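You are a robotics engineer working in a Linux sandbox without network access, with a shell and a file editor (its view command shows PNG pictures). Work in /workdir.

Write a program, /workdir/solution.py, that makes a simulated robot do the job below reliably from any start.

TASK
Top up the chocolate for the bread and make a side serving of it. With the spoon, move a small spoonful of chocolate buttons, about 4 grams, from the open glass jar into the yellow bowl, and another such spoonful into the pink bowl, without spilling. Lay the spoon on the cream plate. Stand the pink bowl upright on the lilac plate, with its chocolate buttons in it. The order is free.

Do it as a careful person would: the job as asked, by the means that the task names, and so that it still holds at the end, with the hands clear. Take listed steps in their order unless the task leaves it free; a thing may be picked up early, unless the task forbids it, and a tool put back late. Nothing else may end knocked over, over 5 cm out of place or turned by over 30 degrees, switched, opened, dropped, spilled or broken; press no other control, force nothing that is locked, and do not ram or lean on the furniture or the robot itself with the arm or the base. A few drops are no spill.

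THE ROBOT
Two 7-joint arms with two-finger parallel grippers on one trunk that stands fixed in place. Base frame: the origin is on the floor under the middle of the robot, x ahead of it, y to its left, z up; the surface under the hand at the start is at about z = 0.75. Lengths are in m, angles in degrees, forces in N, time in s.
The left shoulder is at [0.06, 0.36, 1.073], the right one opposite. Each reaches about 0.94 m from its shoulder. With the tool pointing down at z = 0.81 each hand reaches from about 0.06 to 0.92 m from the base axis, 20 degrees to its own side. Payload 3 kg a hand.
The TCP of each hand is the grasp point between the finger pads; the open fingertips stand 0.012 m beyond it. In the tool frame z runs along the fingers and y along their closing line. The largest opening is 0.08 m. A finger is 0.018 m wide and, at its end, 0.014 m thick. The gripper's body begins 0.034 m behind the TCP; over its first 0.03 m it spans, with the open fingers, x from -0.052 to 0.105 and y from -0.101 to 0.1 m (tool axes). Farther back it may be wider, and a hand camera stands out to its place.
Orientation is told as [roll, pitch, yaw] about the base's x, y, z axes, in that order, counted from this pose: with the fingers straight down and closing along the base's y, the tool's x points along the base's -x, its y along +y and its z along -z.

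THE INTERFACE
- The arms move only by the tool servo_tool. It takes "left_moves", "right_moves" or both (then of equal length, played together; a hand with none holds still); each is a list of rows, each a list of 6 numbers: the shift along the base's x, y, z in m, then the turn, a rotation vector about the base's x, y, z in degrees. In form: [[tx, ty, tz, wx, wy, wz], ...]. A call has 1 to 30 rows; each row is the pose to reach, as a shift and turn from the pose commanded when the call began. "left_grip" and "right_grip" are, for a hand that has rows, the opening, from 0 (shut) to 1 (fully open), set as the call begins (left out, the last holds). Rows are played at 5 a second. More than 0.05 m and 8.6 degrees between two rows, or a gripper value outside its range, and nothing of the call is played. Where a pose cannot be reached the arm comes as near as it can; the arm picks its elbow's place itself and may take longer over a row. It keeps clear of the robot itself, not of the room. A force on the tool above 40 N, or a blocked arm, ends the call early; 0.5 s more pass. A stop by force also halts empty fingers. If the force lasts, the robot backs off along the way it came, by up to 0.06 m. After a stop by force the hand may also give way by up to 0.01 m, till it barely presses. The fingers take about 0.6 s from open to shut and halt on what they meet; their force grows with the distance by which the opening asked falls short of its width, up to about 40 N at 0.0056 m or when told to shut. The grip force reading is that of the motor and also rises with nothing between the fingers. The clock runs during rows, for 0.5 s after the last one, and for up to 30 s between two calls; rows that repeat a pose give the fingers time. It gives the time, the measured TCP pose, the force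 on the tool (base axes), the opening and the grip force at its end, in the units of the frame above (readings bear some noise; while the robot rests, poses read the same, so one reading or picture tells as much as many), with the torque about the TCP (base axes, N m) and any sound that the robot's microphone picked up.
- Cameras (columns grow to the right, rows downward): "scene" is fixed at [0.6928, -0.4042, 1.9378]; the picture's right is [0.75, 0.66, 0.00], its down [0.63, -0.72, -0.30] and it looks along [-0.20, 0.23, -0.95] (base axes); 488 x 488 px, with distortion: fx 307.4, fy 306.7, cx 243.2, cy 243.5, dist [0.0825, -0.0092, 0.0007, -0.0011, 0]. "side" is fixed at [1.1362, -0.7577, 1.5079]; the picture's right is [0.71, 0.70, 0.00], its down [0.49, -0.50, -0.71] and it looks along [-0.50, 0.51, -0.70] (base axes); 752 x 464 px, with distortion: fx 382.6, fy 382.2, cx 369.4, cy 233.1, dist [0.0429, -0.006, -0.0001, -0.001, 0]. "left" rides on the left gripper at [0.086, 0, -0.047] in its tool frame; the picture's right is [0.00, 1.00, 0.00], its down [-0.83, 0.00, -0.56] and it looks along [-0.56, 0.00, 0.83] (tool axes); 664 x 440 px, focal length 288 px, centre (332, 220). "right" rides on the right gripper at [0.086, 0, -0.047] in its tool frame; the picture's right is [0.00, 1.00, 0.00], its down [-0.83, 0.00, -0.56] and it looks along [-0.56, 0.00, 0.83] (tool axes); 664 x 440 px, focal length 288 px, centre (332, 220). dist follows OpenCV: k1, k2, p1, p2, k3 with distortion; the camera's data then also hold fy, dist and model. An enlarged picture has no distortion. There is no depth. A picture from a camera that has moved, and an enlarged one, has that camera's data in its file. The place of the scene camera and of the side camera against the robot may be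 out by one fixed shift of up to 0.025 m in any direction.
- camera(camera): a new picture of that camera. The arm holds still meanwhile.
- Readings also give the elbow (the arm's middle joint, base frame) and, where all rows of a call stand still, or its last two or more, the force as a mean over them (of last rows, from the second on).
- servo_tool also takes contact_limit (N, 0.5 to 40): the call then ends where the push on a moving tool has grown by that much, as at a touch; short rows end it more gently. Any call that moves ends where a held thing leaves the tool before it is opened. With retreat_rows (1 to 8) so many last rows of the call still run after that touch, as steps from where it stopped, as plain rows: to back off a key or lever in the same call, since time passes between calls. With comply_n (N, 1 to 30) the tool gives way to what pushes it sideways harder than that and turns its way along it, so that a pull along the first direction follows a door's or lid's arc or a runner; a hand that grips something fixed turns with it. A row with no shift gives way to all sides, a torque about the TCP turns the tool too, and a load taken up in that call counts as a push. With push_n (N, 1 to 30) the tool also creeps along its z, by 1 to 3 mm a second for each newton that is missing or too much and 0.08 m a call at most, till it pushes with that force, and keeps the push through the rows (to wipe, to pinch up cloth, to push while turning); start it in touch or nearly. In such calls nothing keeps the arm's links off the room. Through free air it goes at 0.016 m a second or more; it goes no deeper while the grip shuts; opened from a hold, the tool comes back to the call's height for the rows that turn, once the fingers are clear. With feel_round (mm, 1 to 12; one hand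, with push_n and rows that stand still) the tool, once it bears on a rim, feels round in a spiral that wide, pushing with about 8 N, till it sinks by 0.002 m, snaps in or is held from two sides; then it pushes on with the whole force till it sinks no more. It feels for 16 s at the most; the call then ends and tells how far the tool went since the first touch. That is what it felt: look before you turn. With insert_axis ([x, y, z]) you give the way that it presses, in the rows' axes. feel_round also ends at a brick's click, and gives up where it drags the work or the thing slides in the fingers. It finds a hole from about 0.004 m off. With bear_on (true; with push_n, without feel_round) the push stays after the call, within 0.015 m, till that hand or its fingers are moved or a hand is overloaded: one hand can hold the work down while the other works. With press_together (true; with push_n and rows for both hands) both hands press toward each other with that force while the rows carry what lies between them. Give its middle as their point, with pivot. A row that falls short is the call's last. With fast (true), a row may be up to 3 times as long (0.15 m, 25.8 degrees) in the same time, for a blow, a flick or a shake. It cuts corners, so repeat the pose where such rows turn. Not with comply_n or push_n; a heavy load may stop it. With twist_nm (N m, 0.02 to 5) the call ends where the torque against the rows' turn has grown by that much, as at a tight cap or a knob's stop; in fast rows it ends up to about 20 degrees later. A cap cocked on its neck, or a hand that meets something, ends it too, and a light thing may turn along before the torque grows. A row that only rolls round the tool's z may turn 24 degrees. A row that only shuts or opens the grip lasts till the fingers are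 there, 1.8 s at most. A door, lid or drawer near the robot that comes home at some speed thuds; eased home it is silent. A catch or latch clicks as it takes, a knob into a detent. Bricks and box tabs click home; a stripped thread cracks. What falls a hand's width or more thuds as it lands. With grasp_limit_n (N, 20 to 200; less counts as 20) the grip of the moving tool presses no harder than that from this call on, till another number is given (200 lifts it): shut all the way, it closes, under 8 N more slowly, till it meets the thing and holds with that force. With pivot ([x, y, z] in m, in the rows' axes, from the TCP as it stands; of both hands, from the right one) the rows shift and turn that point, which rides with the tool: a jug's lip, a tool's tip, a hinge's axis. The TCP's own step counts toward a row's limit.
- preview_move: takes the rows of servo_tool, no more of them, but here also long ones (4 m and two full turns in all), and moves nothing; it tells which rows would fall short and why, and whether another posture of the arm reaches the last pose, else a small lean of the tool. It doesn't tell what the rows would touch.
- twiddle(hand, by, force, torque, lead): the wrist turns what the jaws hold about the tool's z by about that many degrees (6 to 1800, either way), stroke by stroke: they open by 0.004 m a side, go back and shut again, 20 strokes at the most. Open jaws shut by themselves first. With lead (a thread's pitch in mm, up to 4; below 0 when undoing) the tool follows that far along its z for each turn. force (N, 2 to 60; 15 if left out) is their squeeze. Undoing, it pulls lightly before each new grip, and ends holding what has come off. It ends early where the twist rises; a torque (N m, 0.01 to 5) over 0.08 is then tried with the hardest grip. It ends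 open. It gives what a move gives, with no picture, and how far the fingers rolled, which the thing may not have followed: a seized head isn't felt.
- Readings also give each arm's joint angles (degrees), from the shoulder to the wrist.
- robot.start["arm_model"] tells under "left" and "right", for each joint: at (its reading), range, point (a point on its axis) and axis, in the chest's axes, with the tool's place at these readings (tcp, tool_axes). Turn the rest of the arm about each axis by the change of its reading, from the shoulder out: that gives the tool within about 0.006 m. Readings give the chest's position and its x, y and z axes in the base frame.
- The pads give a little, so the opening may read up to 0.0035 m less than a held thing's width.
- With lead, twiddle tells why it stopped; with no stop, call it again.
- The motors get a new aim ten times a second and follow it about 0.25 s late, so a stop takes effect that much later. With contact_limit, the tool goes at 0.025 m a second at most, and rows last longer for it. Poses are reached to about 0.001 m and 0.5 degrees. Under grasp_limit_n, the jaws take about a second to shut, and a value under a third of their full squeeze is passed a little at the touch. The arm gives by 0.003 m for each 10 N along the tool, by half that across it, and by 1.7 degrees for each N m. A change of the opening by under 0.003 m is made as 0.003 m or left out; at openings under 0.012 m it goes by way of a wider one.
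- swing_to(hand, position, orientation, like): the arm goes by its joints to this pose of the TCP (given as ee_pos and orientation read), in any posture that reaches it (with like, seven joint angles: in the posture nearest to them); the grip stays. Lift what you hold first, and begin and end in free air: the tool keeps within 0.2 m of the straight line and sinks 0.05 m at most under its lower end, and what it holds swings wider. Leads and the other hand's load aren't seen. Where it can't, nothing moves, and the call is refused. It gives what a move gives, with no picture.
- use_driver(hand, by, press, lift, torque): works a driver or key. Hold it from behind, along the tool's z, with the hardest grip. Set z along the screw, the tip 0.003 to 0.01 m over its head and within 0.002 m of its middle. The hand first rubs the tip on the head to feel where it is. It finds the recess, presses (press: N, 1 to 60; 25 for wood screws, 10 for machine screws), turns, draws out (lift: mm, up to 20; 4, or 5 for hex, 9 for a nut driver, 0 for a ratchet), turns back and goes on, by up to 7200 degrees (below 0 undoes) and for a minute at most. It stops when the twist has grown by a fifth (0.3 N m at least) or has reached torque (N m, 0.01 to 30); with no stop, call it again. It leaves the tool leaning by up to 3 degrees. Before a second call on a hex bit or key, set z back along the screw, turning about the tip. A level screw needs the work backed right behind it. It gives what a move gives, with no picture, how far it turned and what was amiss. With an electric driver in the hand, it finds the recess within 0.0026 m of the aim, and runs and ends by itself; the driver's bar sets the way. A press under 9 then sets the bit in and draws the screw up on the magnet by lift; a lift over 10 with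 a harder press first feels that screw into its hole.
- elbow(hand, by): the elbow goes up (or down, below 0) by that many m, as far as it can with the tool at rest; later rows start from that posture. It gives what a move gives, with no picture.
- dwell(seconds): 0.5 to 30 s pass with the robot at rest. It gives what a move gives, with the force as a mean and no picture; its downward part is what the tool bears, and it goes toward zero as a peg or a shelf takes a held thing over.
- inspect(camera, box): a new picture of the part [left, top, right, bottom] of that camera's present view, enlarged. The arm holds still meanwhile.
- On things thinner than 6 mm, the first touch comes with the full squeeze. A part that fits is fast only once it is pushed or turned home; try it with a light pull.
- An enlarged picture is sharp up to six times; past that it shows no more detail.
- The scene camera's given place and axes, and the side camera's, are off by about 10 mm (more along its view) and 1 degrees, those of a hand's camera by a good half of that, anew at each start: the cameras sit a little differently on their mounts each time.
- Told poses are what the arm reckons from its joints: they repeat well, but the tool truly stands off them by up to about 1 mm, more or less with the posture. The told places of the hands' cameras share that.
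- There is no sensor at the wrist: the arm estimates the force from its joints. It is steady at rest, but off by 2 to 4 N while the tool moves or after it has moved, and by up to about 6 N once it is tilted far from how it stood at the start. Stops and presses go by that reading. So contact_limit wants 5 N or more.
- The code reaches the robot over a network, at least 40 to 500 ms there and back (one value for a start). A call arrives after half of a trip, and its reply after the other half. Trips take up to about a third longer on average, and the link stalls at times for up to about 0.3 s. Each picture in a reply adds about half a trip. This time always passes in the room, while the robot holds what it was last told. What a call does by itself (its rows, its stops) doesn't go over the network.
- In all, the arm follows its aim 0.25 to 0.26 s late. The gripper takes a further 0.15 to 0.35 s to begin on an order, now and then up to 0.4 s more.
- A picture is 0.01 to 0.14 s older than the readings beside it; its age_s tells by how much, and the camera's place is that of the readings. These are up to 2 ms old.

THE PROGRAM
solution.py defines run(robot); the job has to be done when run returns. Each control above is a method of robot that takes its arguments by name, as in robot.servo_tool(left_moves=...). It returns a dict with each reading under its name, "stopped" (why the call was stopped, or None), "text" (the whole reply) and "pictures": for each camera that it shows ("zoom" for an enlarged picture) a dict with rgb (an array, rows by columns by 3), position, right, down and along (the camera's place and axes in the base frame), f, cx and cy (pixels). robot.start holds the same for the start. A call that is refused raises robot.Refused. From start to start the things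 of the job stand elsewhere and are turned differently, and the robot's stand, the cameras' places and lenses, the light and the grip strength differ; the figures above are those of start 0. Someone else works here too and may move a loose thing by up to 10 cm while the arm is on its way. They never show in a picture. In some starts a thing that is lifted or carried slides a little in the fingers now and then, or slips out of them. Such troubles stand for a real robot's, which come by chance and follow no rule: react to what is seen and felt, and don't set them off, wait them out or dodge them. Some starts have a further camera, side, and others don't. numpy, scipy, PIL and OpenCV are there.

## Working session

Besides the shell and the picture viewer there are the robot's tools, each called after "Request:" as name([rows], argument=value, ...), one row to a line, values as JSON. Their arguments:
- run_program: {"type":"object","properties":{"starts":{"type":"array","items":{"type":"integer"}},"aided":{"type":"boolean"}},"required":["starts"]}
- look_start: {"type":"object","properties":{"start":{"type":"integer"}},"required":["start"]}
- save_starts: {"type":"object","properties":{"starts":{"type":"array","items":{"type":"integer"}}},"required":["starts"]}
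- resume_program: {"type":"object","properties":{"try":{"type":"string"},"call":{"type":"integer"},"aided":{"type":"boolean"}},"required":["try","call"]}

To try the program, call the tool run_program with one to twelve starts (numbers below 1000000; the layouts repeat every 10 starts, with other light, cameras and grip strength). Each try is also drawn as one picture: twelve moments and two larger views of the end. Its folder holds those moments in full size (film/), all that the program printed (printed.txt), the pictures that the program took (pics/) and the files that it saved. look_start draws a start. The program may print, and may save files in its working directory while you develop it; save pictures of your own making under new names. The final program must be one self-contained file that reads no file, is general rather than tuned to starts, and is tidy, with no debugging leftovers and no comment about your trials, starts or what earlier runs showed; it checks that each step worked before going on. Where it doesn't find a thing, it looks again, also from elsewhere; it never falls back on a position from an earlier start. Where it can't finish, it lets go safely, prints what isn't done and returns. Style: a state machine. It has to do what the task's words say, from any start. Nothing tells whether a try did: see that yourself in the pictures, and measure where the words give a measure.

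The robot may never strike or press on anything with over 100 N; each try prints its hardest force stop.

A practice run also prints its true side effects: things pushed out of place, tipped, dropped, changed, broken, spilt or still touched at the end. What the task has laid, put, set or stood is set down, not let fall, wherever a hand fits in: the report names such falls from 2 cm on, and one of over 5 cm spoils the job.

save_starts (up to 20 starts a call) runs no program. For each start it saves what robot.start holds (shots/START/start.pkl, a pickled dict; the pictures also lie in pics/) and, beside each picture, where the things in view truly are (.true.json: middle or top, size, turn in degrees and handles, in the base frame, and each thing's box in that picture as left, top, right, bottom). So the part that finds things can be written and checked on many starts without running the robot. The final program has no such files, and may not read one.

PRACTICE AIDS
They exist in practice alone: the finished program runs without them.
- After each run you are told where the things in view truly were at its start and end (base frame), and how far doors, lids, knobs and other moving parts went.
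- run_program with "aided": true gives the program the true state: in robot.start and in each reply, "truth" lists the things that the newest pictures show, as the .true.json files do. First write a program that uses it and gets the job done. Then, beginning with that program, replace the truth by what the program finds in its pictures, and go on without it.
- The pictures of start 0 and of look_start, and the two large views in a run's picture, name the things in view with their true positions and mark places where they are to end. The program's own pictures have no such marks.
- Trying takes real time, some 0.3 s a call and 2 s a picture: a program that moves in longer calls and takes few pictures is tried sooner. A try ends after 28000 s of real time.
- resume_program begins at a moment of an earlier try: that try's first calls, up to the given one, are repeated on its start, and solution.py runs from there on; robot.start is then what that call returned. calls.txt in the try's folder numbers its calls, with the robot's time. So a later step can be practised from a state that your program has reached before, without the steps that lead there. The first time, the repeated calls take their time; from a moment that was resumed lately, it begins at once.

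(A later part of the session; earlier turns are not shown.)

View /workdir/v/sc0.png

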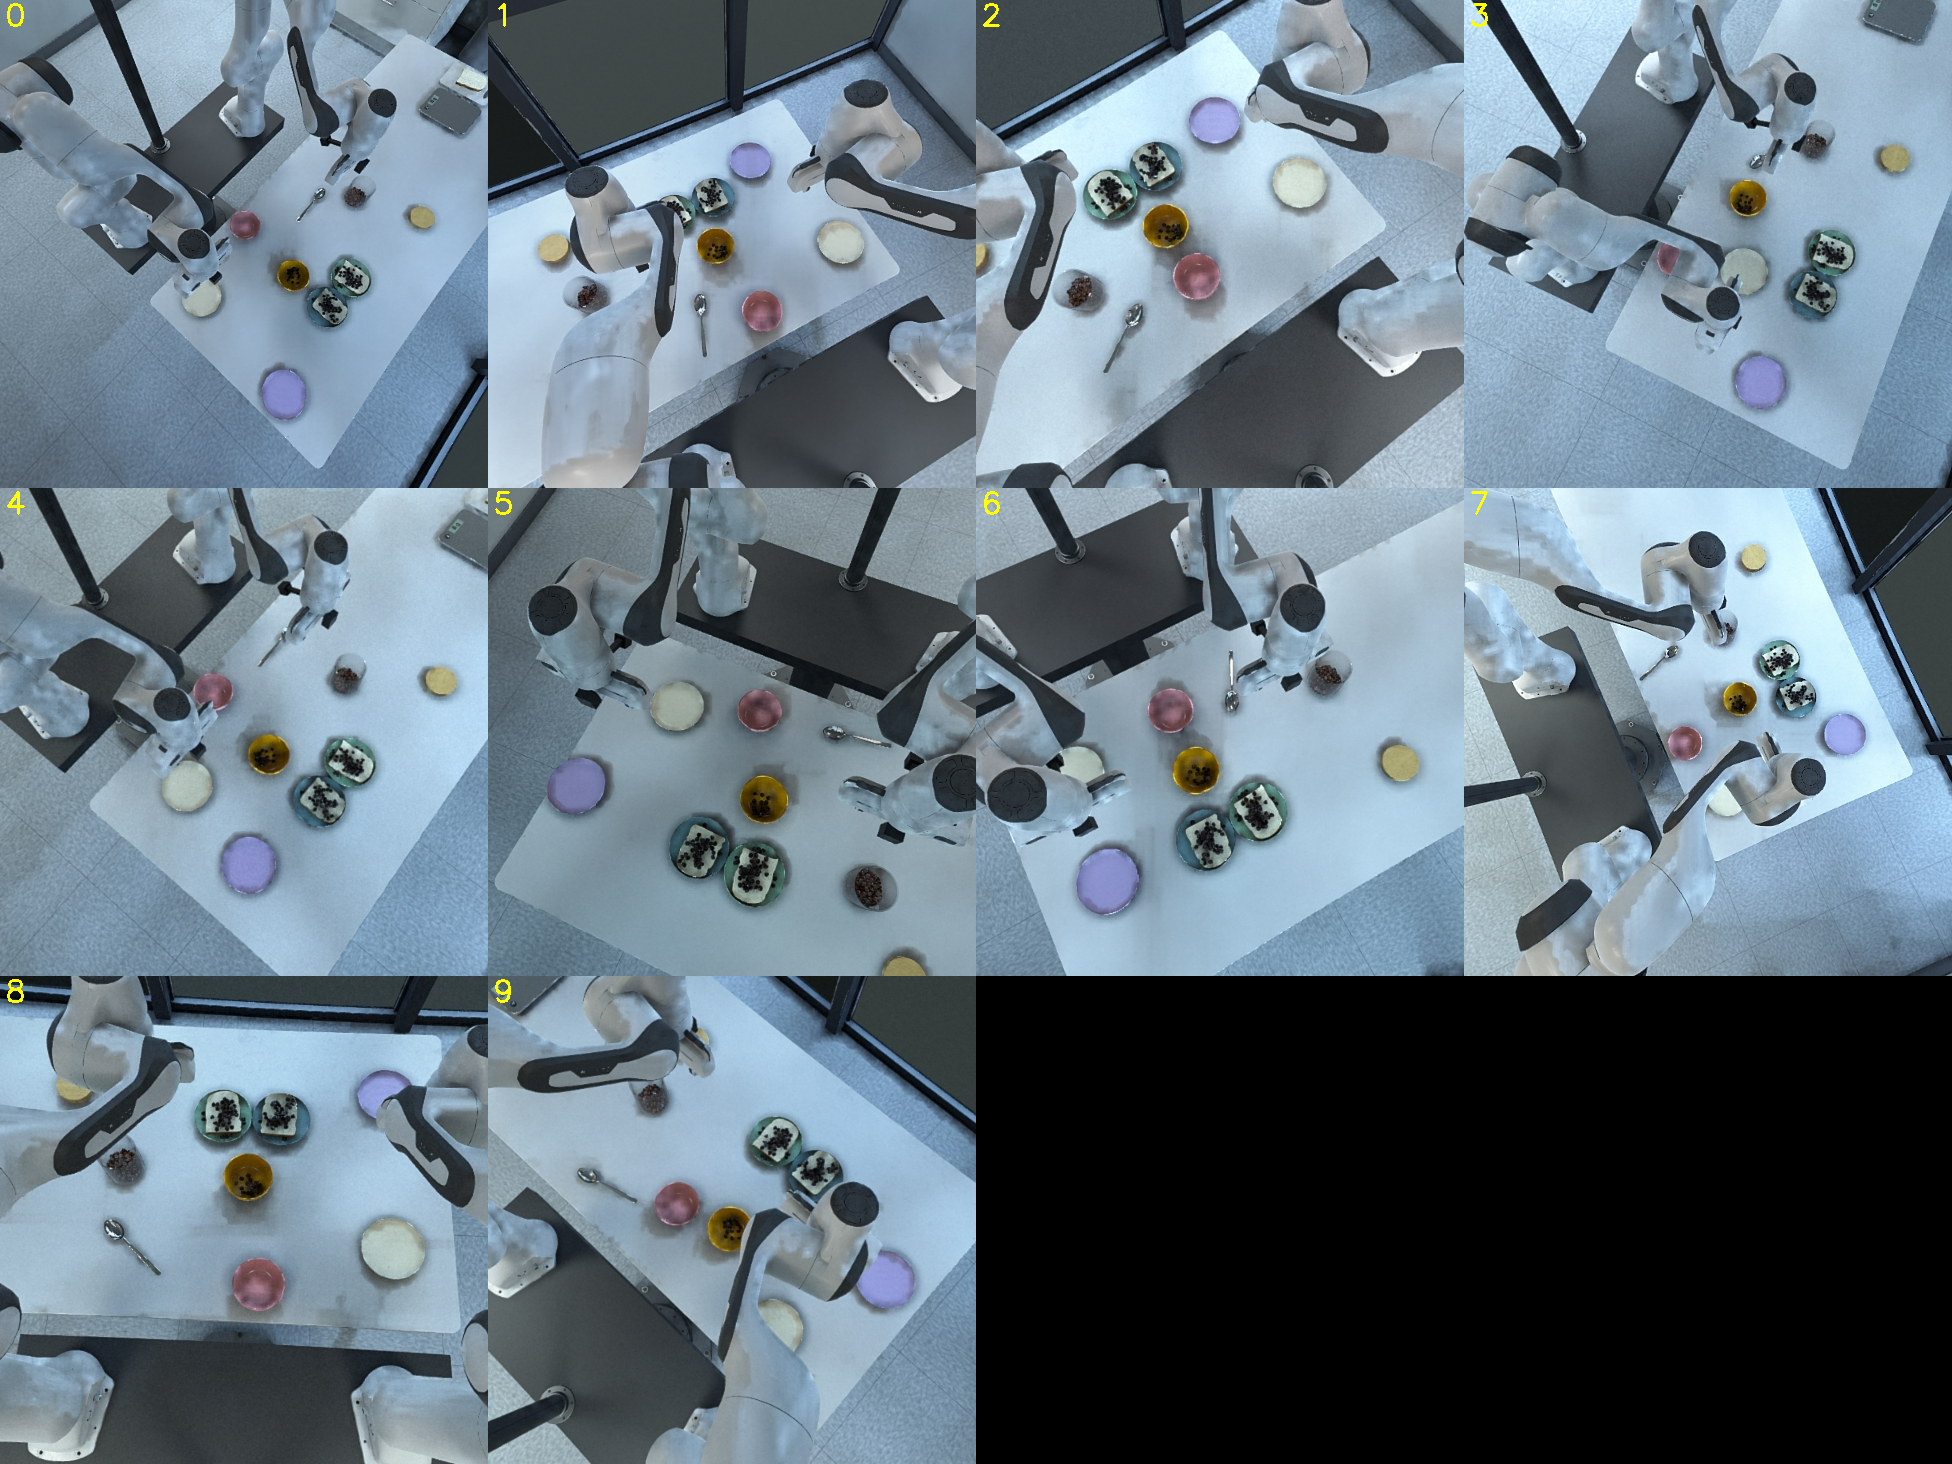

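```bash
cd /workdir; cat > lib0.py <<'E'
import numpy as np, cv2
from scipy.spatial.transform import Rotation as Rot
R0=np.diag([-1.,1,-1])
def ori2R(o): return Rot.from_euler('xyz',o,degrees=True).as_matrix()@R0
def R2ori(R): return Rot.from_matrix(R@R0).as_euler('xyz',degrees=True)
def rz(a): return Rot.from_euler('z',a,degrees=True).as_matrix()
def ry(a): return Rot.from_euler('y',a,degrees=True).as_matrix()
def rx(a): return Rot.from_euler('x',a,degrees=True).as_matrix()
class Arm:
    def __init__(s,robot,h):
        s.r=robot;s.h=h;s.upd(robot.start)
    def upd(s,d):
        s.d=d;s.p=np.array(d[s.h+'_ee_pos']);s.R=ori2R(d[s.h+'_orientation'])
    def go(s,p,R=None,grip=None,step=0.04,ang=7,**kw):
        R=s.R if R is None else R
        dp=np.array(p)-s.p;w=Rot.from_matrix(R@s.R.T).as_rotvec(degrees=True)
        n=max(1,int(np.ceil(max(np.linalg.norm(dp)/step,np.linalg.norm(w)/ang))))
        k=int(np.ceil(n/30));m=int(np.ceil(n/k))
        for j in range(k):
            rows=[list(map(float,np.r_[dp,w]*(i+1)/m/k)) for i in range(m)]
            a={s.h+'_moves':rows}
            if grip is not None:a[s.h+'_grip']=grip
            d=s.r.servo_tool(**a,**kw);s.upd(d)
            if d['stopped']:print('stopped',d['stopped']);break
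        return d
E
cat lib0.py > solution.py; cat >> solution.py <<'E'
def run(robot):
    T={t['name']:t for t in robot.start['truth']} if isinstance(robot.start['truth'],list) else None
    print(robot.start['truth'] if T is None else list(T))
    L=Arm(robot,'left')
    j=np.array(T['glass jar']['centre']);sp=np.array(T['spoon']['centre'])
    def look(cam,tgt,yaw=0):
        cam=np.array(cam);a=np.array(tgt)-cam;a/=np.linalg.norm(a)
        r=np.cross(a,[0,0,1.]) if abs(a[2])<.98 else rz(yaw)@np.array([0,-1.,0])
        r=-r/np.linalg.norm(r); dn=np.cross(a,r)
        C=np.c_[r,dn,a];Ct=np.c_[[0,1,0],[-.829,0,-.559],[-.559,0,.829]]
        R=C@Ct.T;p=cam-R@[.086,0,-.047]
        d=L.go(p,Rot.from_matrix(R).as_matrix());print(p,d['text'],list(d['pictures']))
        c=robot.camera(camera='left');print(c['text'][:300],list(c['pictures']))
    look(j+[0,0,.22],j)
    robot.inspect(camera='left',box=[232,120,432,320])
    look(j+[-.2,0,.13],j+[0,0,-.0])
    robot.inspect(camera='left',box=[232,120,432,320])
    L.go(L.p+[0,0,.08])
    look(sp+[0,0,.16],sp)
    robot.inspect(camera='left',box=[152,120,512,320])
    look(sp+[-.16,0,.08],sp+[0,0,.0])
    robot.inspect(camera='left',box=[152,120,512,320])
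    L.go(L.p+[0,0,.1])
    d=robot.camera(camera='side')
    print(d['truth'])
    d=robot.inspect(camera='side',box=[410,100,530,190])
    print(d['text'],{k:v for k,v in d['pictures']['zoom'].items() if k!='rgb'},d['pictures']['zoom']['rgb'].shape)
E
```

```text
(no output)
```

Request:
run_program(starts=[0], aided=true)

```text
start 0: the program ran to its end; ended at 13 s after 16 calls; force stops 0; side effects: none; picture: runs/002_start0/film.png
truly, at the start (base frame, m): spoon middle [0.529, 0.21, 0.759], turned 92.0 degrees; glass jar middle [0.648, 0.356, 0.804], turned 43.0 degrees; yellow bowl middle [0.664, -0.089, 0.775], turned 168.0 degrees; pink bowl middle [0.392, -0.055, 0.775], turned 50.0 degrees; plate middle [0.453, -0.373, 0.759], turned 118.0 degrees; plate middle [0.891, -0.424, 0.759], turned -126.0 degrees; chocolate chip middle [0.661, -0.107, 0.759], turned 109.0 degrees; chocolate chip middle [0.79, 0.073, 0.777], turned -166.0 degrees; chocolate chip middle [0.657, -0.094, 0.759], turned 165.0 degrees; chocolate chip middle [0.644, -0.075, 0.762], turned 54.0 degrees; chocolate chip middle [0.801, 0.071, 0.779], turned -147.0 degrees; chocolate chip middle [0.775, 0.058, 0.766], turned 155.0 degrees; chocolate chip middle [0.806, 0.078, 0.777], turned 117.0 degrees; chocolate chip middle [0.678, -0.102, 0.759], turned 168.0 degrees; chocolate chip middle [0.656, -0.077, 0.759], turned -134.0 degrees; chocolate chip middle [0.666, -0.085, 0.759], turned 80.0 degrees
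truly, at the end (base frame, m): spoon middle [0.529, 0.21, 0.759], turned 92.0 degrees; glass jar middle [0.648, 0.356, 0.804], turned 43.0 degrees; yellow bowl middle [0.664, -0.089, 0.775], turned 168.0 degrees; pink bowl middle [0.392, -0.055, 0.775], turned 50.0 degrees; plate middle [0.453, -0.373, 0.759], turned 118.0 degrees; plate middle [0.891, -0.424, 0.759], turned -126.0 degrees; chocolate chip middle [0.649, -0.058, 0.773], turned -127.0 degrees; chocolate chip middle [0.647, -0.057, 0.763], turned -11.0 degrees; chocolate chip middle [0.661, -0.05, 0.767], turned 132.0 degrees; chocolate chip middle [0.656, -0.065, 0.769], turned -35.0 degrees; chocolate chip middle [0.644, -0.075, 0.762], turned 54.0 degrees; chocolate chip middle [0.654, -0.069, 0.759], turned 128.0 degrees; chocolate chip middle [0.669, -0.061, 0.76], turned 73.0 degrees; chocolate chip middle [0.775, 0.058, 0.766], turned 155.0 degrees; chocolate chip middle [0.79, 0.073, 0.777], turned -166.0 degrees; chocolate chip middle [0.656, -0.077, 0.759], turned -134.0 degrees
[[0.53, 0.184, 0.758]]}, {'name': 'glass jar', 'centre': [0.648, 0.356, 0.804], 'size': [0.095, 0.095, 0.109], 'yaw': 43.0, 'tilt': 0, 'foot_top_z': [0.75, 0.859]}, {'name': 'yellow bowl', 'centre': [0.664, -0.089, 0.775], 'size': [0.121, 0.119, 0.05], 'yaw': 168.0, 'tilt': 0, 'foot_top_z': [0.75, 0.799]}, {'name': 'pink bowl', 'centre': [0.392, -0.055, 0.775], 'size': [0.121, 0.119, 0.05], 'yaw': 50.0, 'tilt': 0, 'foot_top_z': [0.75, 0.799]}, {'name': 'plate', 'centre': [0.453, -0.373, 0.759], 'size': [0.15, 0.15, 0.019], 'yaw': 118.0, 'tilt': 0, 'foot_top_z': [0.75, 0.769]}, {'name': 'plate', 'centre': [0.891, -0.424, 0.759], 'size': [0.15, 0.15, 0.019], 'yaw': -126.0, 'tilt': 0, 'foot_top_z': [0.75, 0.769]}, {'name':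 'chocolate chip', 'centre': [0.649, -0.058, 0.773], 'size': [0.012, 0.012, 0.008], 'yaw': -127.0, 'tilt': 132, 'foot_top_z': [0.765, 0.78]}, {'name': 'chocolate chip', 'centre': [0.647, -0.057, 0.763], 'size': [0.012, 0.011, 0.007], 'yaw': -11.0, 'tilt': 124, 'foot_top_z': [0.755, 0.77]}, {'name': 'chocolate chip', 'centre': [0.661, -0.05, 0.767], 'size': [0.012, 0.012, 0.008], 'yaw': 132.0, 'tilt': 93, 'foot_top_z': [0.758, 0.775]}, {'name': 'chocolate chip', 'centre': [0.643, -0.064, 0.759], 'size': [0.011, 0.011, 0.008], 'yaw': 89.0, 'tilt': 109, 'foot_top_z': [0.751, 0.768]}, {'name': 'chocolate chip', 'centre': [0.656, -0.065, 0.769], 'size': [0.011, 0.011, 0.008], 'yaw': -35.0, 'tilt': 109, 'foot_top_z': [0.762, 0.776]}, {'name': 'chocolate chip', 'centre': [0.644, -0.075, 0.762], 'size': [0.012, 0.012, 0.008], 'yaw': 54.0, 'tilt': 57, 'foot_top_z': [0.753, 0.771]}, {'name': 'chocolate chip', 'centre': [0.654, -0.069, 0.759], 'size': [0.012, 0.012, 0.008], 'yaw': 128.0, 'tilt': 135, 'foot_top_z': [0.751, 0.767]}, {'name': 'chocolate chip', 'centre': [0.669, -0.061, 0.76], 'size': [0.012, 0.012, 0.007], 'yaw': 73.0, 'tilt': 6, 'foot_top_z': [0.755, 0.764]}, {'name': 'chocolate chip', 'centre': [0.775, 0.058, 0.766], 'size': [0.012, 0.011, 0.008], 'yaw': 155.0, 'tilt': 14, 'foot_top_z': [0.76, 0.772]}, {'name': 'chocolate chip', 'centre': [0.79, 0.073, 0.777], 'size': [0.012, 0.012, 0.007], 'yaw': -166.0, 'tilt': 0, 'foot_top_z': [0.773, 0.78]}]
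5.12 times; it has an f, cx and cy of its own {'position': array([ 1.1362, -0.7577,  1.5079]), 'right': array([0.7133, 0.7009, 0.    ]), 'down': array([ 0.4911, -0.4997, -0.7135]), 'along': array([-0.5001,  0.5089, -0.7006]), 'f': 1957.7, 'cx': -135.8, 'cy': 678.0, 'age_s': 0.044} (459, 752, 3)
```

```bash
cd /workdir; ls runs runs/002_start0 runs/002_start0/*/; cat runs/002_start0/calls.txt; head -c 3000 runs/002_start0/printed.txt | tail -c 2200
```

```text
runs:
002_start0

runs/002_start0:
calls.txt
film
film.png
pics
printed.txt
solution.py

runs/002_start0/film/:
00_0s.png
01_0s.png
02_6s.png
03_6s.png
04_6s.png
05_6s.png
06_11s.png
07_11s.png
08_11s.png
09_11s.png
10_13s.png
11_13s.png

runs/002_start0/pics/:
000_left.json
000_left.png
000_right.json
000_right.png
000_scene.json
000_scene.png
000_side.json
000_side.png
002_left.json
002_left.png
003_zoom.json
003_zoom.png
005_left.json
005_left.png
006_zoom.json
006_zoom.png
010_left.json
010_left.png
011_zoom.json
011_zoom.png
014_left.json
014_left.png
015_zoom.json
015_zoom.png
017_side.json
017_side.png
018_zoom.json
018_zoom.png
1 1.9 s servo_tool
2 2.0 s camera
3 2.1 s inspect
4 4.5 s servo_tool
5 4.6 s camera
6 4.7 s inspect
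7 5.8 s servo_tool
8 8.1 s servo_tool
9 8.2 s camera
10 8.3 s inspect
11 11.2 s servo_tool
12 11.2 s camera
13 11.4 s inspect
14 12.9 s servo_tool
15 13.0 s camera
16 13.1 s inspect
est axes: [[1.0, 0.0, -0.0002], [0.0, 1.0, 0.0], [0.0002, 0.0, 1.0]] []
taken ['left']
[0.54551154 0.356      0.92431342] clock: 4.5
left_ee_pos: [0.5447, 0.3562, 0.9243]
left_orientation: [-0.1, -23.1, 0.1]
left_ft_force: [0.2, 1.6, 0.2]
left_ft_torque: [-0.02, 0.08, -0.2]
left_finger_gap: 0.0801
left_grasp_force: 0.1
left_joint angles: [1.7, -0.3, -1.4, 154.4, -1.0, 2.8, 1.4]
left_elbow: [0.141, 0.3602, 1.3891]
right_ee_pos: [0.4667, -0.3202, 1.0122]
right_orientation: [0.0, 0.2, 0.1]
right_ft_force: [0.7, 1.8, -1.9]
right_ft_torque: [-0.12, -0.21, 0.03]
right_finger_gap: 0.0801
right_grasp_force: 0.1
right_joint angles: [1.1, -19.7, 4.4, 148.8, 2.0, 51.0, 4.0]
right_elbow: [0.0308, -0.3539, 1.398]
left joints allow a turn about the tool's z of: [210.0, -110.0]
chest position: [-0.0, 0.0, 1.073]
chest axes: [[1.0, 0.0001, -0.0001], [-0.0001, 1.0, 0.0], [0.0001, 0.0, 1.0]] []
taken ['left']
[0.574021 0.21     0.831963] clock: 8.1
left_ee_pos: [0.5736, 0.2102, 0.8323]
left_orientation: [0.3, 33.9, 0.3]
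left_ft_force: [-0.1, 3.0, -0.6]
left_ft_torque: [-0.25, 0.14, 0.2]
left_finger_gap: 0.0801
left_grasp_force: 0.1
left_joint angles: [8.0, 36.3, 6.4, 101.4, 4.1, 75.5, 12.3]
left_elbow: [0.3099, 0.3159, 1.2788]
right_ee_pos: [0.4663, -0.3202, 1.0126]
right_orientation: [0.0, 0.1, 0.1]
right_ft_force: [-0.7, 0.6, -2.1]
right_ft_torque: [0.05, -0.24, 0.07]
right_finger_gap: 0.0801
right_grasp_force: 0.0
right_joint angles: [1.1, -19.7, 4.5, 148.9, 1.9, 51.0, 4.0]
right_elbow: [0.0308, -0.3539, 1.398]
left joints allow a turn about the tool's z of: [260.0, -140.0]
chest position: [-0.0004, 0.0, 1.073]
chest axes: [[1.0, -0.0001, 0.0003], [0.0001, 1.0, 0.0], [-0.0003, 0.0, 1.0]] []
taken ['left']
[0.46698226 0.21       0.84034388] clock: 11.2
left_ee_pos: [0.467, 0.2099, 0.8404]
left_orientation: [-0.3, -29.2, 0.0]
left_ft_force: [1.1, -0.3, -0.5]
left_ft_torque: [-0.2, 0.15, -0.19]
left_finger_gap: 0.0801
left_grasp_force: 0.0
left_joint angles: [87.3, 32.2, -69.7, 159.3, -41.4, -26.1, 70.7]
left_elbow: [0.1459, 0.1712, 1.3252]
right_ee_pos: [0.4668, -0.3201, 1.0122]
right_orientation: [0.0, 0.2, 0.1]
right_ft_force: [1.5, 0.8, -1.5]
right_ft_torque: [0.11, 0.11, 0.0
```

```bash
cd /workdir; cat > mont.py <<'E'
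import sys,cv2,numpy as np
def mont(files,out,cols=2,w=None,lab=True):
    ims=[cv2.imread(f) for f in files]
    W=w or max(i.shape[1] for i in ims)
    ims=[cv2.resize(i,(W,int(i.shape[0]*W/i.shape[1])),interpolation=cv2.INTER_AREA if W<i.shape[1] else cv2.INTER_CUBIC) for i in ims]
    H=max(i.shape[0] for i in ims)
    ims=[np.pad(i,((0,H-i.shape[0]),(0,0),(0,0))) for i in ims]
    if lab:
        for i,f in zip(ims,files): cv2.putText(i,f.split('/')[-1][:-4] if len({x.split('/')[1] for x in files})==1 else f.split('/')[1]+' '+f.split('/')[-1][:-4],(4,14),0,.45,(0,255,255),1)
    while len(ims)%cols: ims.append(ims[0]*0)
    cv2.imwrite(out,np.vstack([np.hstack(ims[i:i+cols]) for i in range(0,len(ims),cols)]))
if __name__=='__main__':
    mont(sys.argv[4:],sys.argv[1],int(sys.argv[2]),int(sys.argv[3]) or None)
E
P=runs/002_start0/pics; python3 mont.py v/a.png 2 0 $P/003_zoom.png $P/006_zoom.png $P/011_zoom.png $P/015_zoom.png $P/018_zoom.png $P/010_left.png
```

```text
(no output)
```

View /workdir/v/a.png

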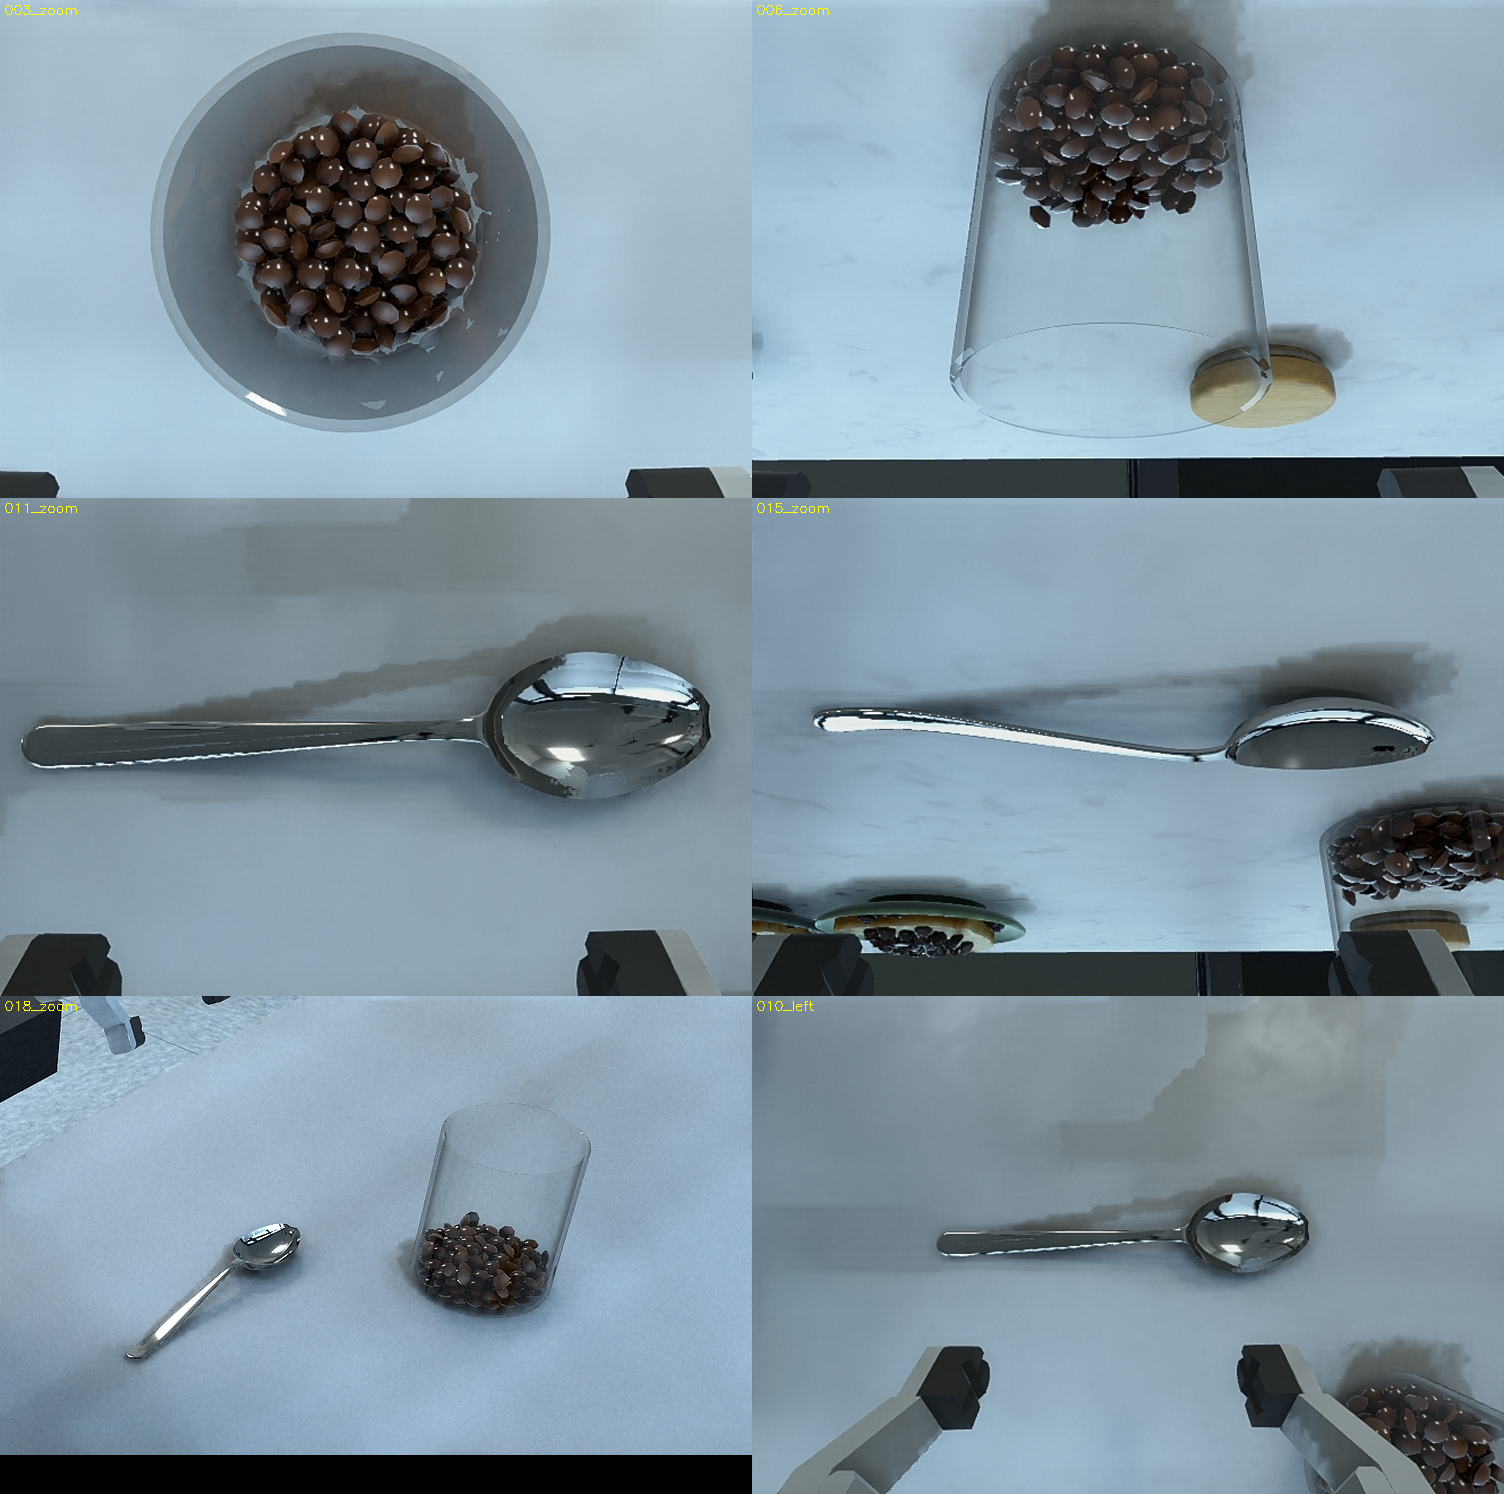

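```bash
cd /workdir; cat >> lib0.py <<'E'
CT=np.c_[[0,1,0],[-.829,0,-.559],[-.559,0,.829]]
def campose(tgt,dist,az,el):
    """camera looks along azimuth az, el degrees below level"""
    a=rz(az)@np.array([np.cos(np.radians(el)),0,-np.sin(np.radians(el))]);r=rz(az)@np.array([0,1.,0])
    C=np.c_[r,np.cross(a,r),a];R=Rot.from_matrix(C@CT.T).as_matrix()
    return np.array(tgt)-a*dist-R@[.086,0,-.047],R
E
cat lib0.py > solution.py; cat >> solution.py <<'E'
import pickle
def run(robot):
    T={}
    for t in robot.start['truth']: T.setdefault(t['name'],[]).append(np.array(t['centre']))
    L=Arm(robot,'left');Rr=Arm(robot,'right');out={}
    j=T['glass jar'][0];sp=T['spoon'][0]
    def look(A,name,tgt,dist,az,el,box=None,via=True):
        p,R=campose(tgt,dist,az,el)
        if via:
            A.go([*A.p[:2],max(A.p[2],.96)]);A.go([*p[:2],max(p[2],.96)],R)
        A.go(p,R);robot.dwell(seconds=.5)
        print(name,np.round(A.p-p,3),A.d[A.h+'_joint angles'])
        out[name]=robot.camera(camera=A.h)['pictures'][A.h]
        if box: out[name+'_z']=robot.inspect(camera=A.h,box=box)['pictures']['zoom']
    B=lambda w,h:[332-w,220-h,332+w,220+h]
    look(L,'jar0',j,.19,0,90,B(83,55))
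    look(L,'jar1',j,.19,-90,90,B(83,55))
    look(L,'jar2',j,.19,-180,90,B(83,55))
    look(L,'jar3',j,.19,80,90,B(83,55))
    look(L,'jar4',j-[0,0,.035],.16,60,35,B(83,55))
    look(L,'sp0',sp,.16,0,90,B(180,120))
    look(L,'sp1',sp,.16,-180,90,B(180,120))
    look(L,'sp2',sp,.2,0,35,B(150,100))
    look(L,'sp3',sp,.2,-180,20,B(150,100))
    L.go([*L.p[:2],1.0])
    look(L,'scale',[.6,.78,.76],.35,60,70,B(150,100))
    pk=T['pink bowl'][0]
    look(Rr,'pink0',pk,.2,60,90,B(150,100))
    look(Rr,'pink1',pk,.22,90,25,B(150,100))
    look(Rr,'cream0',T['plate'][0],.22,0,90,B(165,110))
    look(Rr,'lilac1',T['plate'][1],.22,0,20,B(150,100))
    Rr.go([*Rr.p[:2],1.0])
    L.go([.55,.15,1.0],R0,grip=.3)
    look(Rr,'grip_side',[.55,.15,1.04],.3,90,10,B(150,100))
    L.go([.55,.15,1.0],rz(-90)@R0)
    look(Rr,'grip_front',[.55,.15,1.04],.3,90,10,B(150,100),via=False)
    pickle.dump(out,open('views.pkl','wb'))
E
```

```text
(no output)
```

Request:
run_program(starts=[0], aided=true)

```text
start 0: the program ran to its end; ended at 105 s after 98 calls; force stops 0; side effects: none; picture: runs/003_start0/film.png
truly, at the start (base frame, m): spoon middle [0.529, 0.21, 0.759], turned 92.0 degrees; glass jar middle [0.648, 0.356, 0.804], turned 43.0 degrees; yellow bowl middle [0.664, -0.089, 0.775], turned 168.0 degrees; pink bowl middle [0.392, -0.055, 0.775], turned 50.0 degrees; plate middle [0.453, -0.373, 0.759], turned 118.0 degrees; plate middle [0.891, -0.424, 0.759], turned -126.0 degrees; chocolate chip middle [0.661, -0.107, 0.759], turned 109.0 degrees; chocolate chip middle [0.79, 0.073, 0.777], turned -166.0 degrees; chocolate chip middle [0.657, -0.094, 0.759], turned 165.0 degrees; chocolate chip middle [0.644, -0.075, 0.762], turned 54.0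 degrees; chocolate chip middle [0.801, 0.071, 0.779], turned -147.0 degrees; chocolate chip middle [0.775, 0.058, 0.766], turned 155.0 degrees; chocolate chip middle [0.806, 0.078, 0.777], turned 117.0 degrees; chocolate chip middle [0.678, -0.102, 0.759], turned 168.0 degrees; chocolate chip middle [0.656, -0.077, 0.759], turned -134.0 degrees; chocolate chip middle [0.666, -0.085, 0.759], turned 80.0 degrees
truly, at the end (base frame, m): spoon middle [0.529, 0.21, 0.759], turned 92.0 degrees; glass jar middle [0.648, 0.356, 0.804], turned 43.0 degrees; yellow bowl middle [0.664, -0.089, 0.775], turned 168.0 degrees; pink bowl middle [0.392, -0.055, 0.775], turned 50.0 degrees; plate middle [0.453, -0.373, 0.759], turned 118.0 degrees; plate middle [0.891, -0.424, 0.759], turned -126.0 degrees; bread slice middle [0.838, 0.059, 0.767]; plate middle [0.833, 0.059, 0.759], turned -90.0 degrees; bread slice middle [0.84, -0.087, 0.767]; plate middle [0.831, -0.092, 0.759], turned -90.0 degrees
jar0 [-0.    -0.001  0.   ] [1.0, 49.7, -1.0, 65.3, 0.8, 99.5, 0.0]
jar1 [0. 0. 0.] [7.4, 24.5, 6.1, 111.2, -41.6, 60.8, -50.9]
jar2 [ 0.001 -0.     0.001] [-9.8, 15.5, -0.1, 127.9, -117.5, -6.3, -70.2]
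jar3 [-0.02  -0.018  0.053] [-87.7, 98.7, 95.5, 123.3, -78.7, 69.1, -208.9]
jar4 [0.004 0.051 0.111] [-86.7, 98.1, 95.8, 123.2, -79.5, 70.8, -208.7]
sp0 [0.06  0.164 0.129] [-86.3, 98.7, 96.3, 123.3, -79.7, 71.5, -208.6]
sp1 [-0.001 -0.001 -0.   ] [-73.4, 71.6, 77.1, 153.9, -130.5, 65.5, -86.0]
sp2 [ 0.009 -0.     0.098] [-89.3, 53.9, 102.2, 155.5, -90.3, 47.7, -208.9]
sp3 [ 0. -0.  0.] [-26.6, 61.2, 54.2, 84.1, -31.4, 92.2, -146.3]
scale [ 0.021 -0.254 -0.011] [-67.5, 98.3, 116.2, 100.1, -85.1, 133.1, -208.6]
pink0 [ 0.    -0.    -0.001] [24.7, 26.9, 24.1, 110.9, -16.7, 79.4, -2.1]
pink1 [-0. -0.  0.] [30.8, -3.0, -2.0, 158.5, 73.0, 27.9, -128.7]
cream0 [-0.001  0.     0.   ] [-2.5, 16.5, 1.1, 123.2, -1.1, 74.1, -0.9]
lilac1 [-0.     0.    -0.001] [-11.3, 41.6, 7.8, 109.1, 7.4, -6.5, -14.9]
grip_side [ 0.001 -0.001 -0.   ] [-41.7, -7.4, 61.8, 122.6, 61.1, 59.3, -101.8]
grip_front [-0.     0.    -0.001] [-41.6, -7.8, 61.8, 122.7, 61.1, 59.0, -101.8]
```

```bash
cd /workdir; ls runs runs/003*
```

```text
runs:
002_start0
003_start0

runs/003_start0:
calls.txt
film
film.png
pics
printed.txt
solution.py
views.pkl
```

```bash
cd /workdir; python3 -c "
import pickle,cv2
from mont import mont
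v=pickle.load(open('runs/003_start0/views.pkl','rb'))
for k,p in v.items(): cv2.imwrite(f'v/e_{k}.png',p['rgb'][:,:,::-1])
mont(['v/e_'+k+'.png' for k in ['jar0_z','sp3_z','pink0_z','pink1_z','cream0_z','lilac1_z','grip_side_z','grip_front_z']],'v/a.png',2)
"
```

```text
(no output)
```

View /workdir/v/a.png

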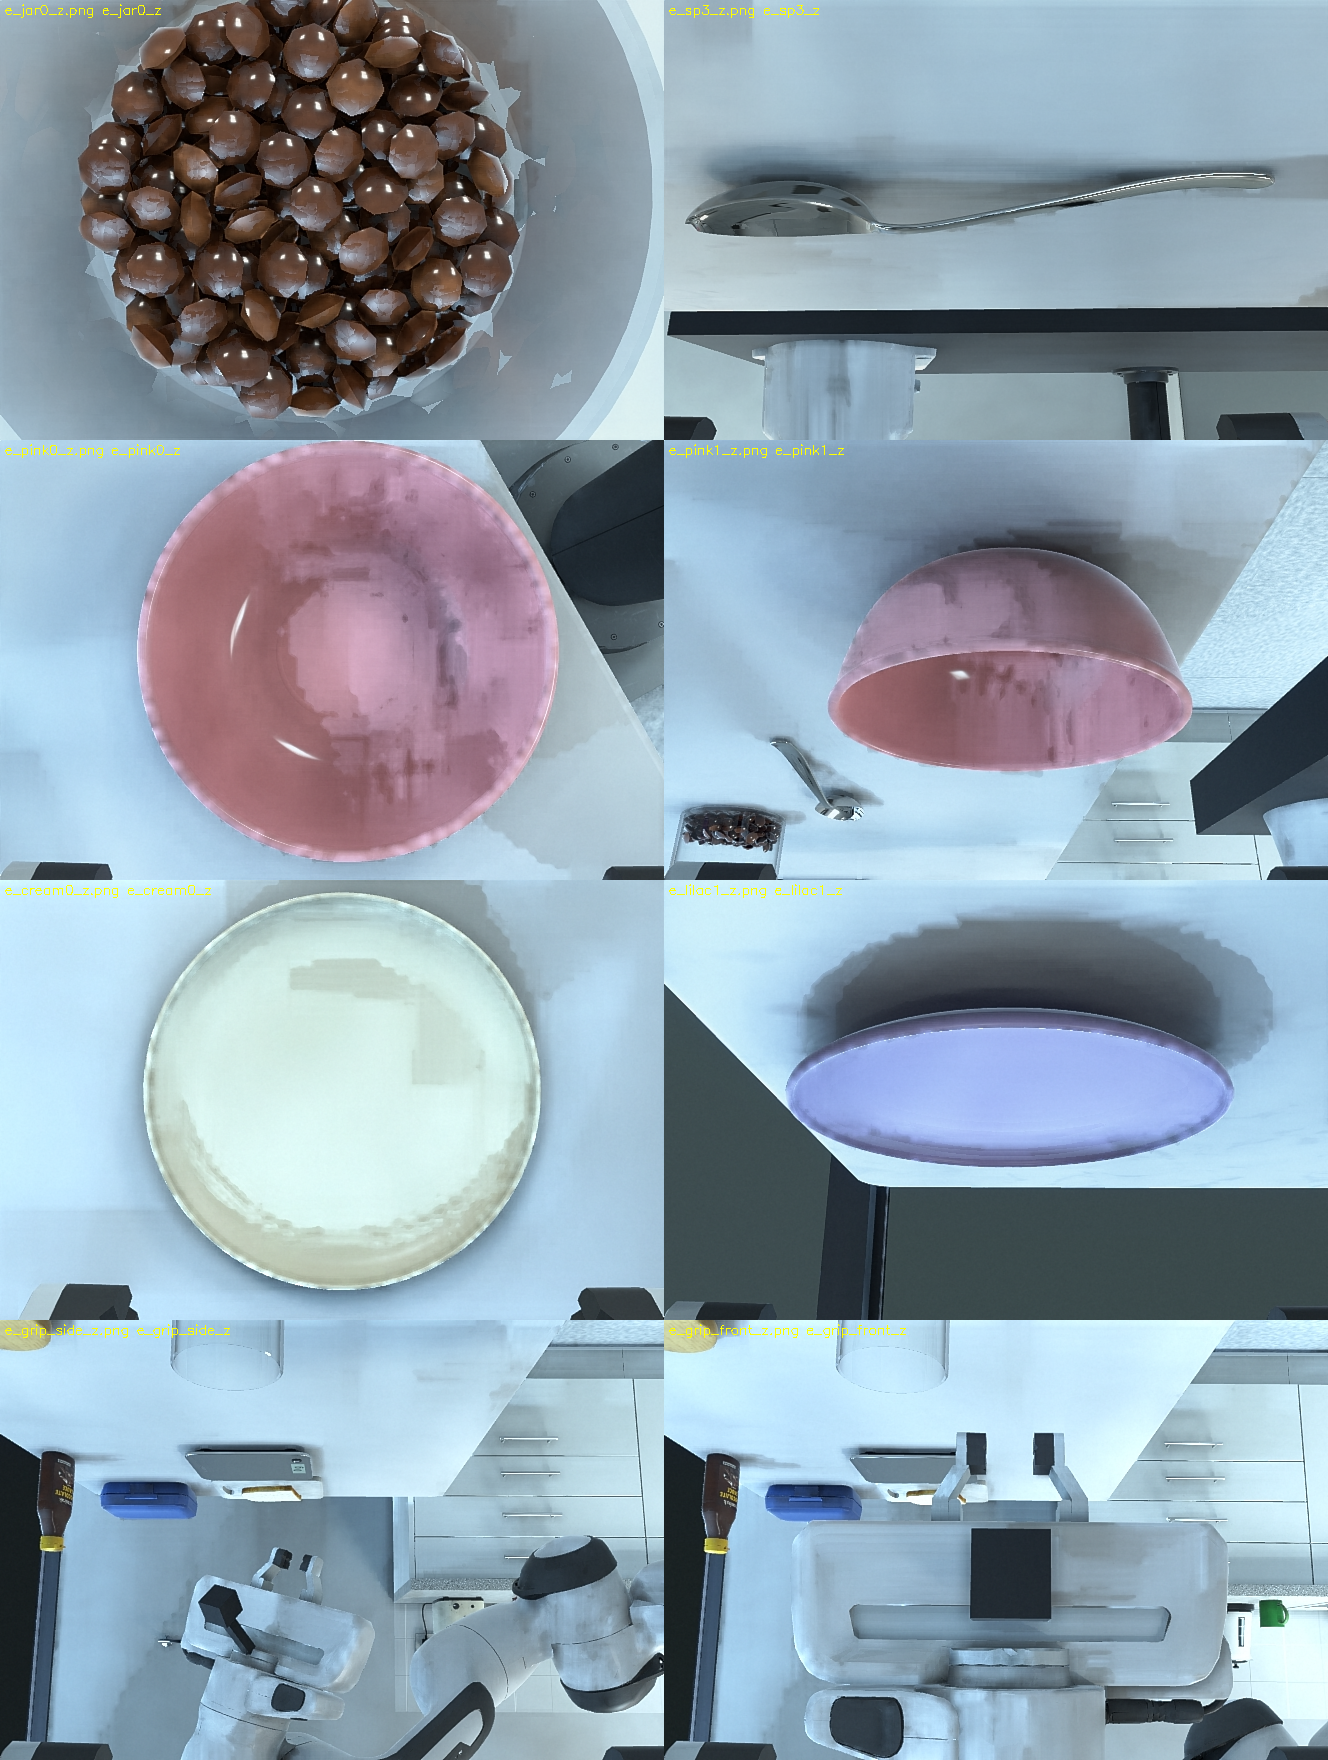

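```bash
cd /workdir; python3 -c "
import pickle,numpy as np,cv2
ims=[]
for s in [1,2,3,5,7,8,11,13,14,16,17,19]:
    d=pickle.load(open(f'shots/{s}/start.pkl','rb'))
    im=d['pictures']['left' if len(ims)%2==0 else 'right']['rgb'][:,:,::-1].copy()
    cv2.putText(im,str(s),(5,25),0,1,(0,255,255),2)
    ims.append(cv2.resize(im,None,fx=.75,fy=.75,interpolation=cv2.INTER_AREA))
cv2.imwrite(f'v/a.png',np.vstack([np.hstack(ims[i*3:i*3+3]) for i in range(4)]))
"; cat runs/003_start0/calls.txt | tail -3
```

```text
96 104.2 s dwell
97 104.3 s camera
98 104.5 s inspect
```

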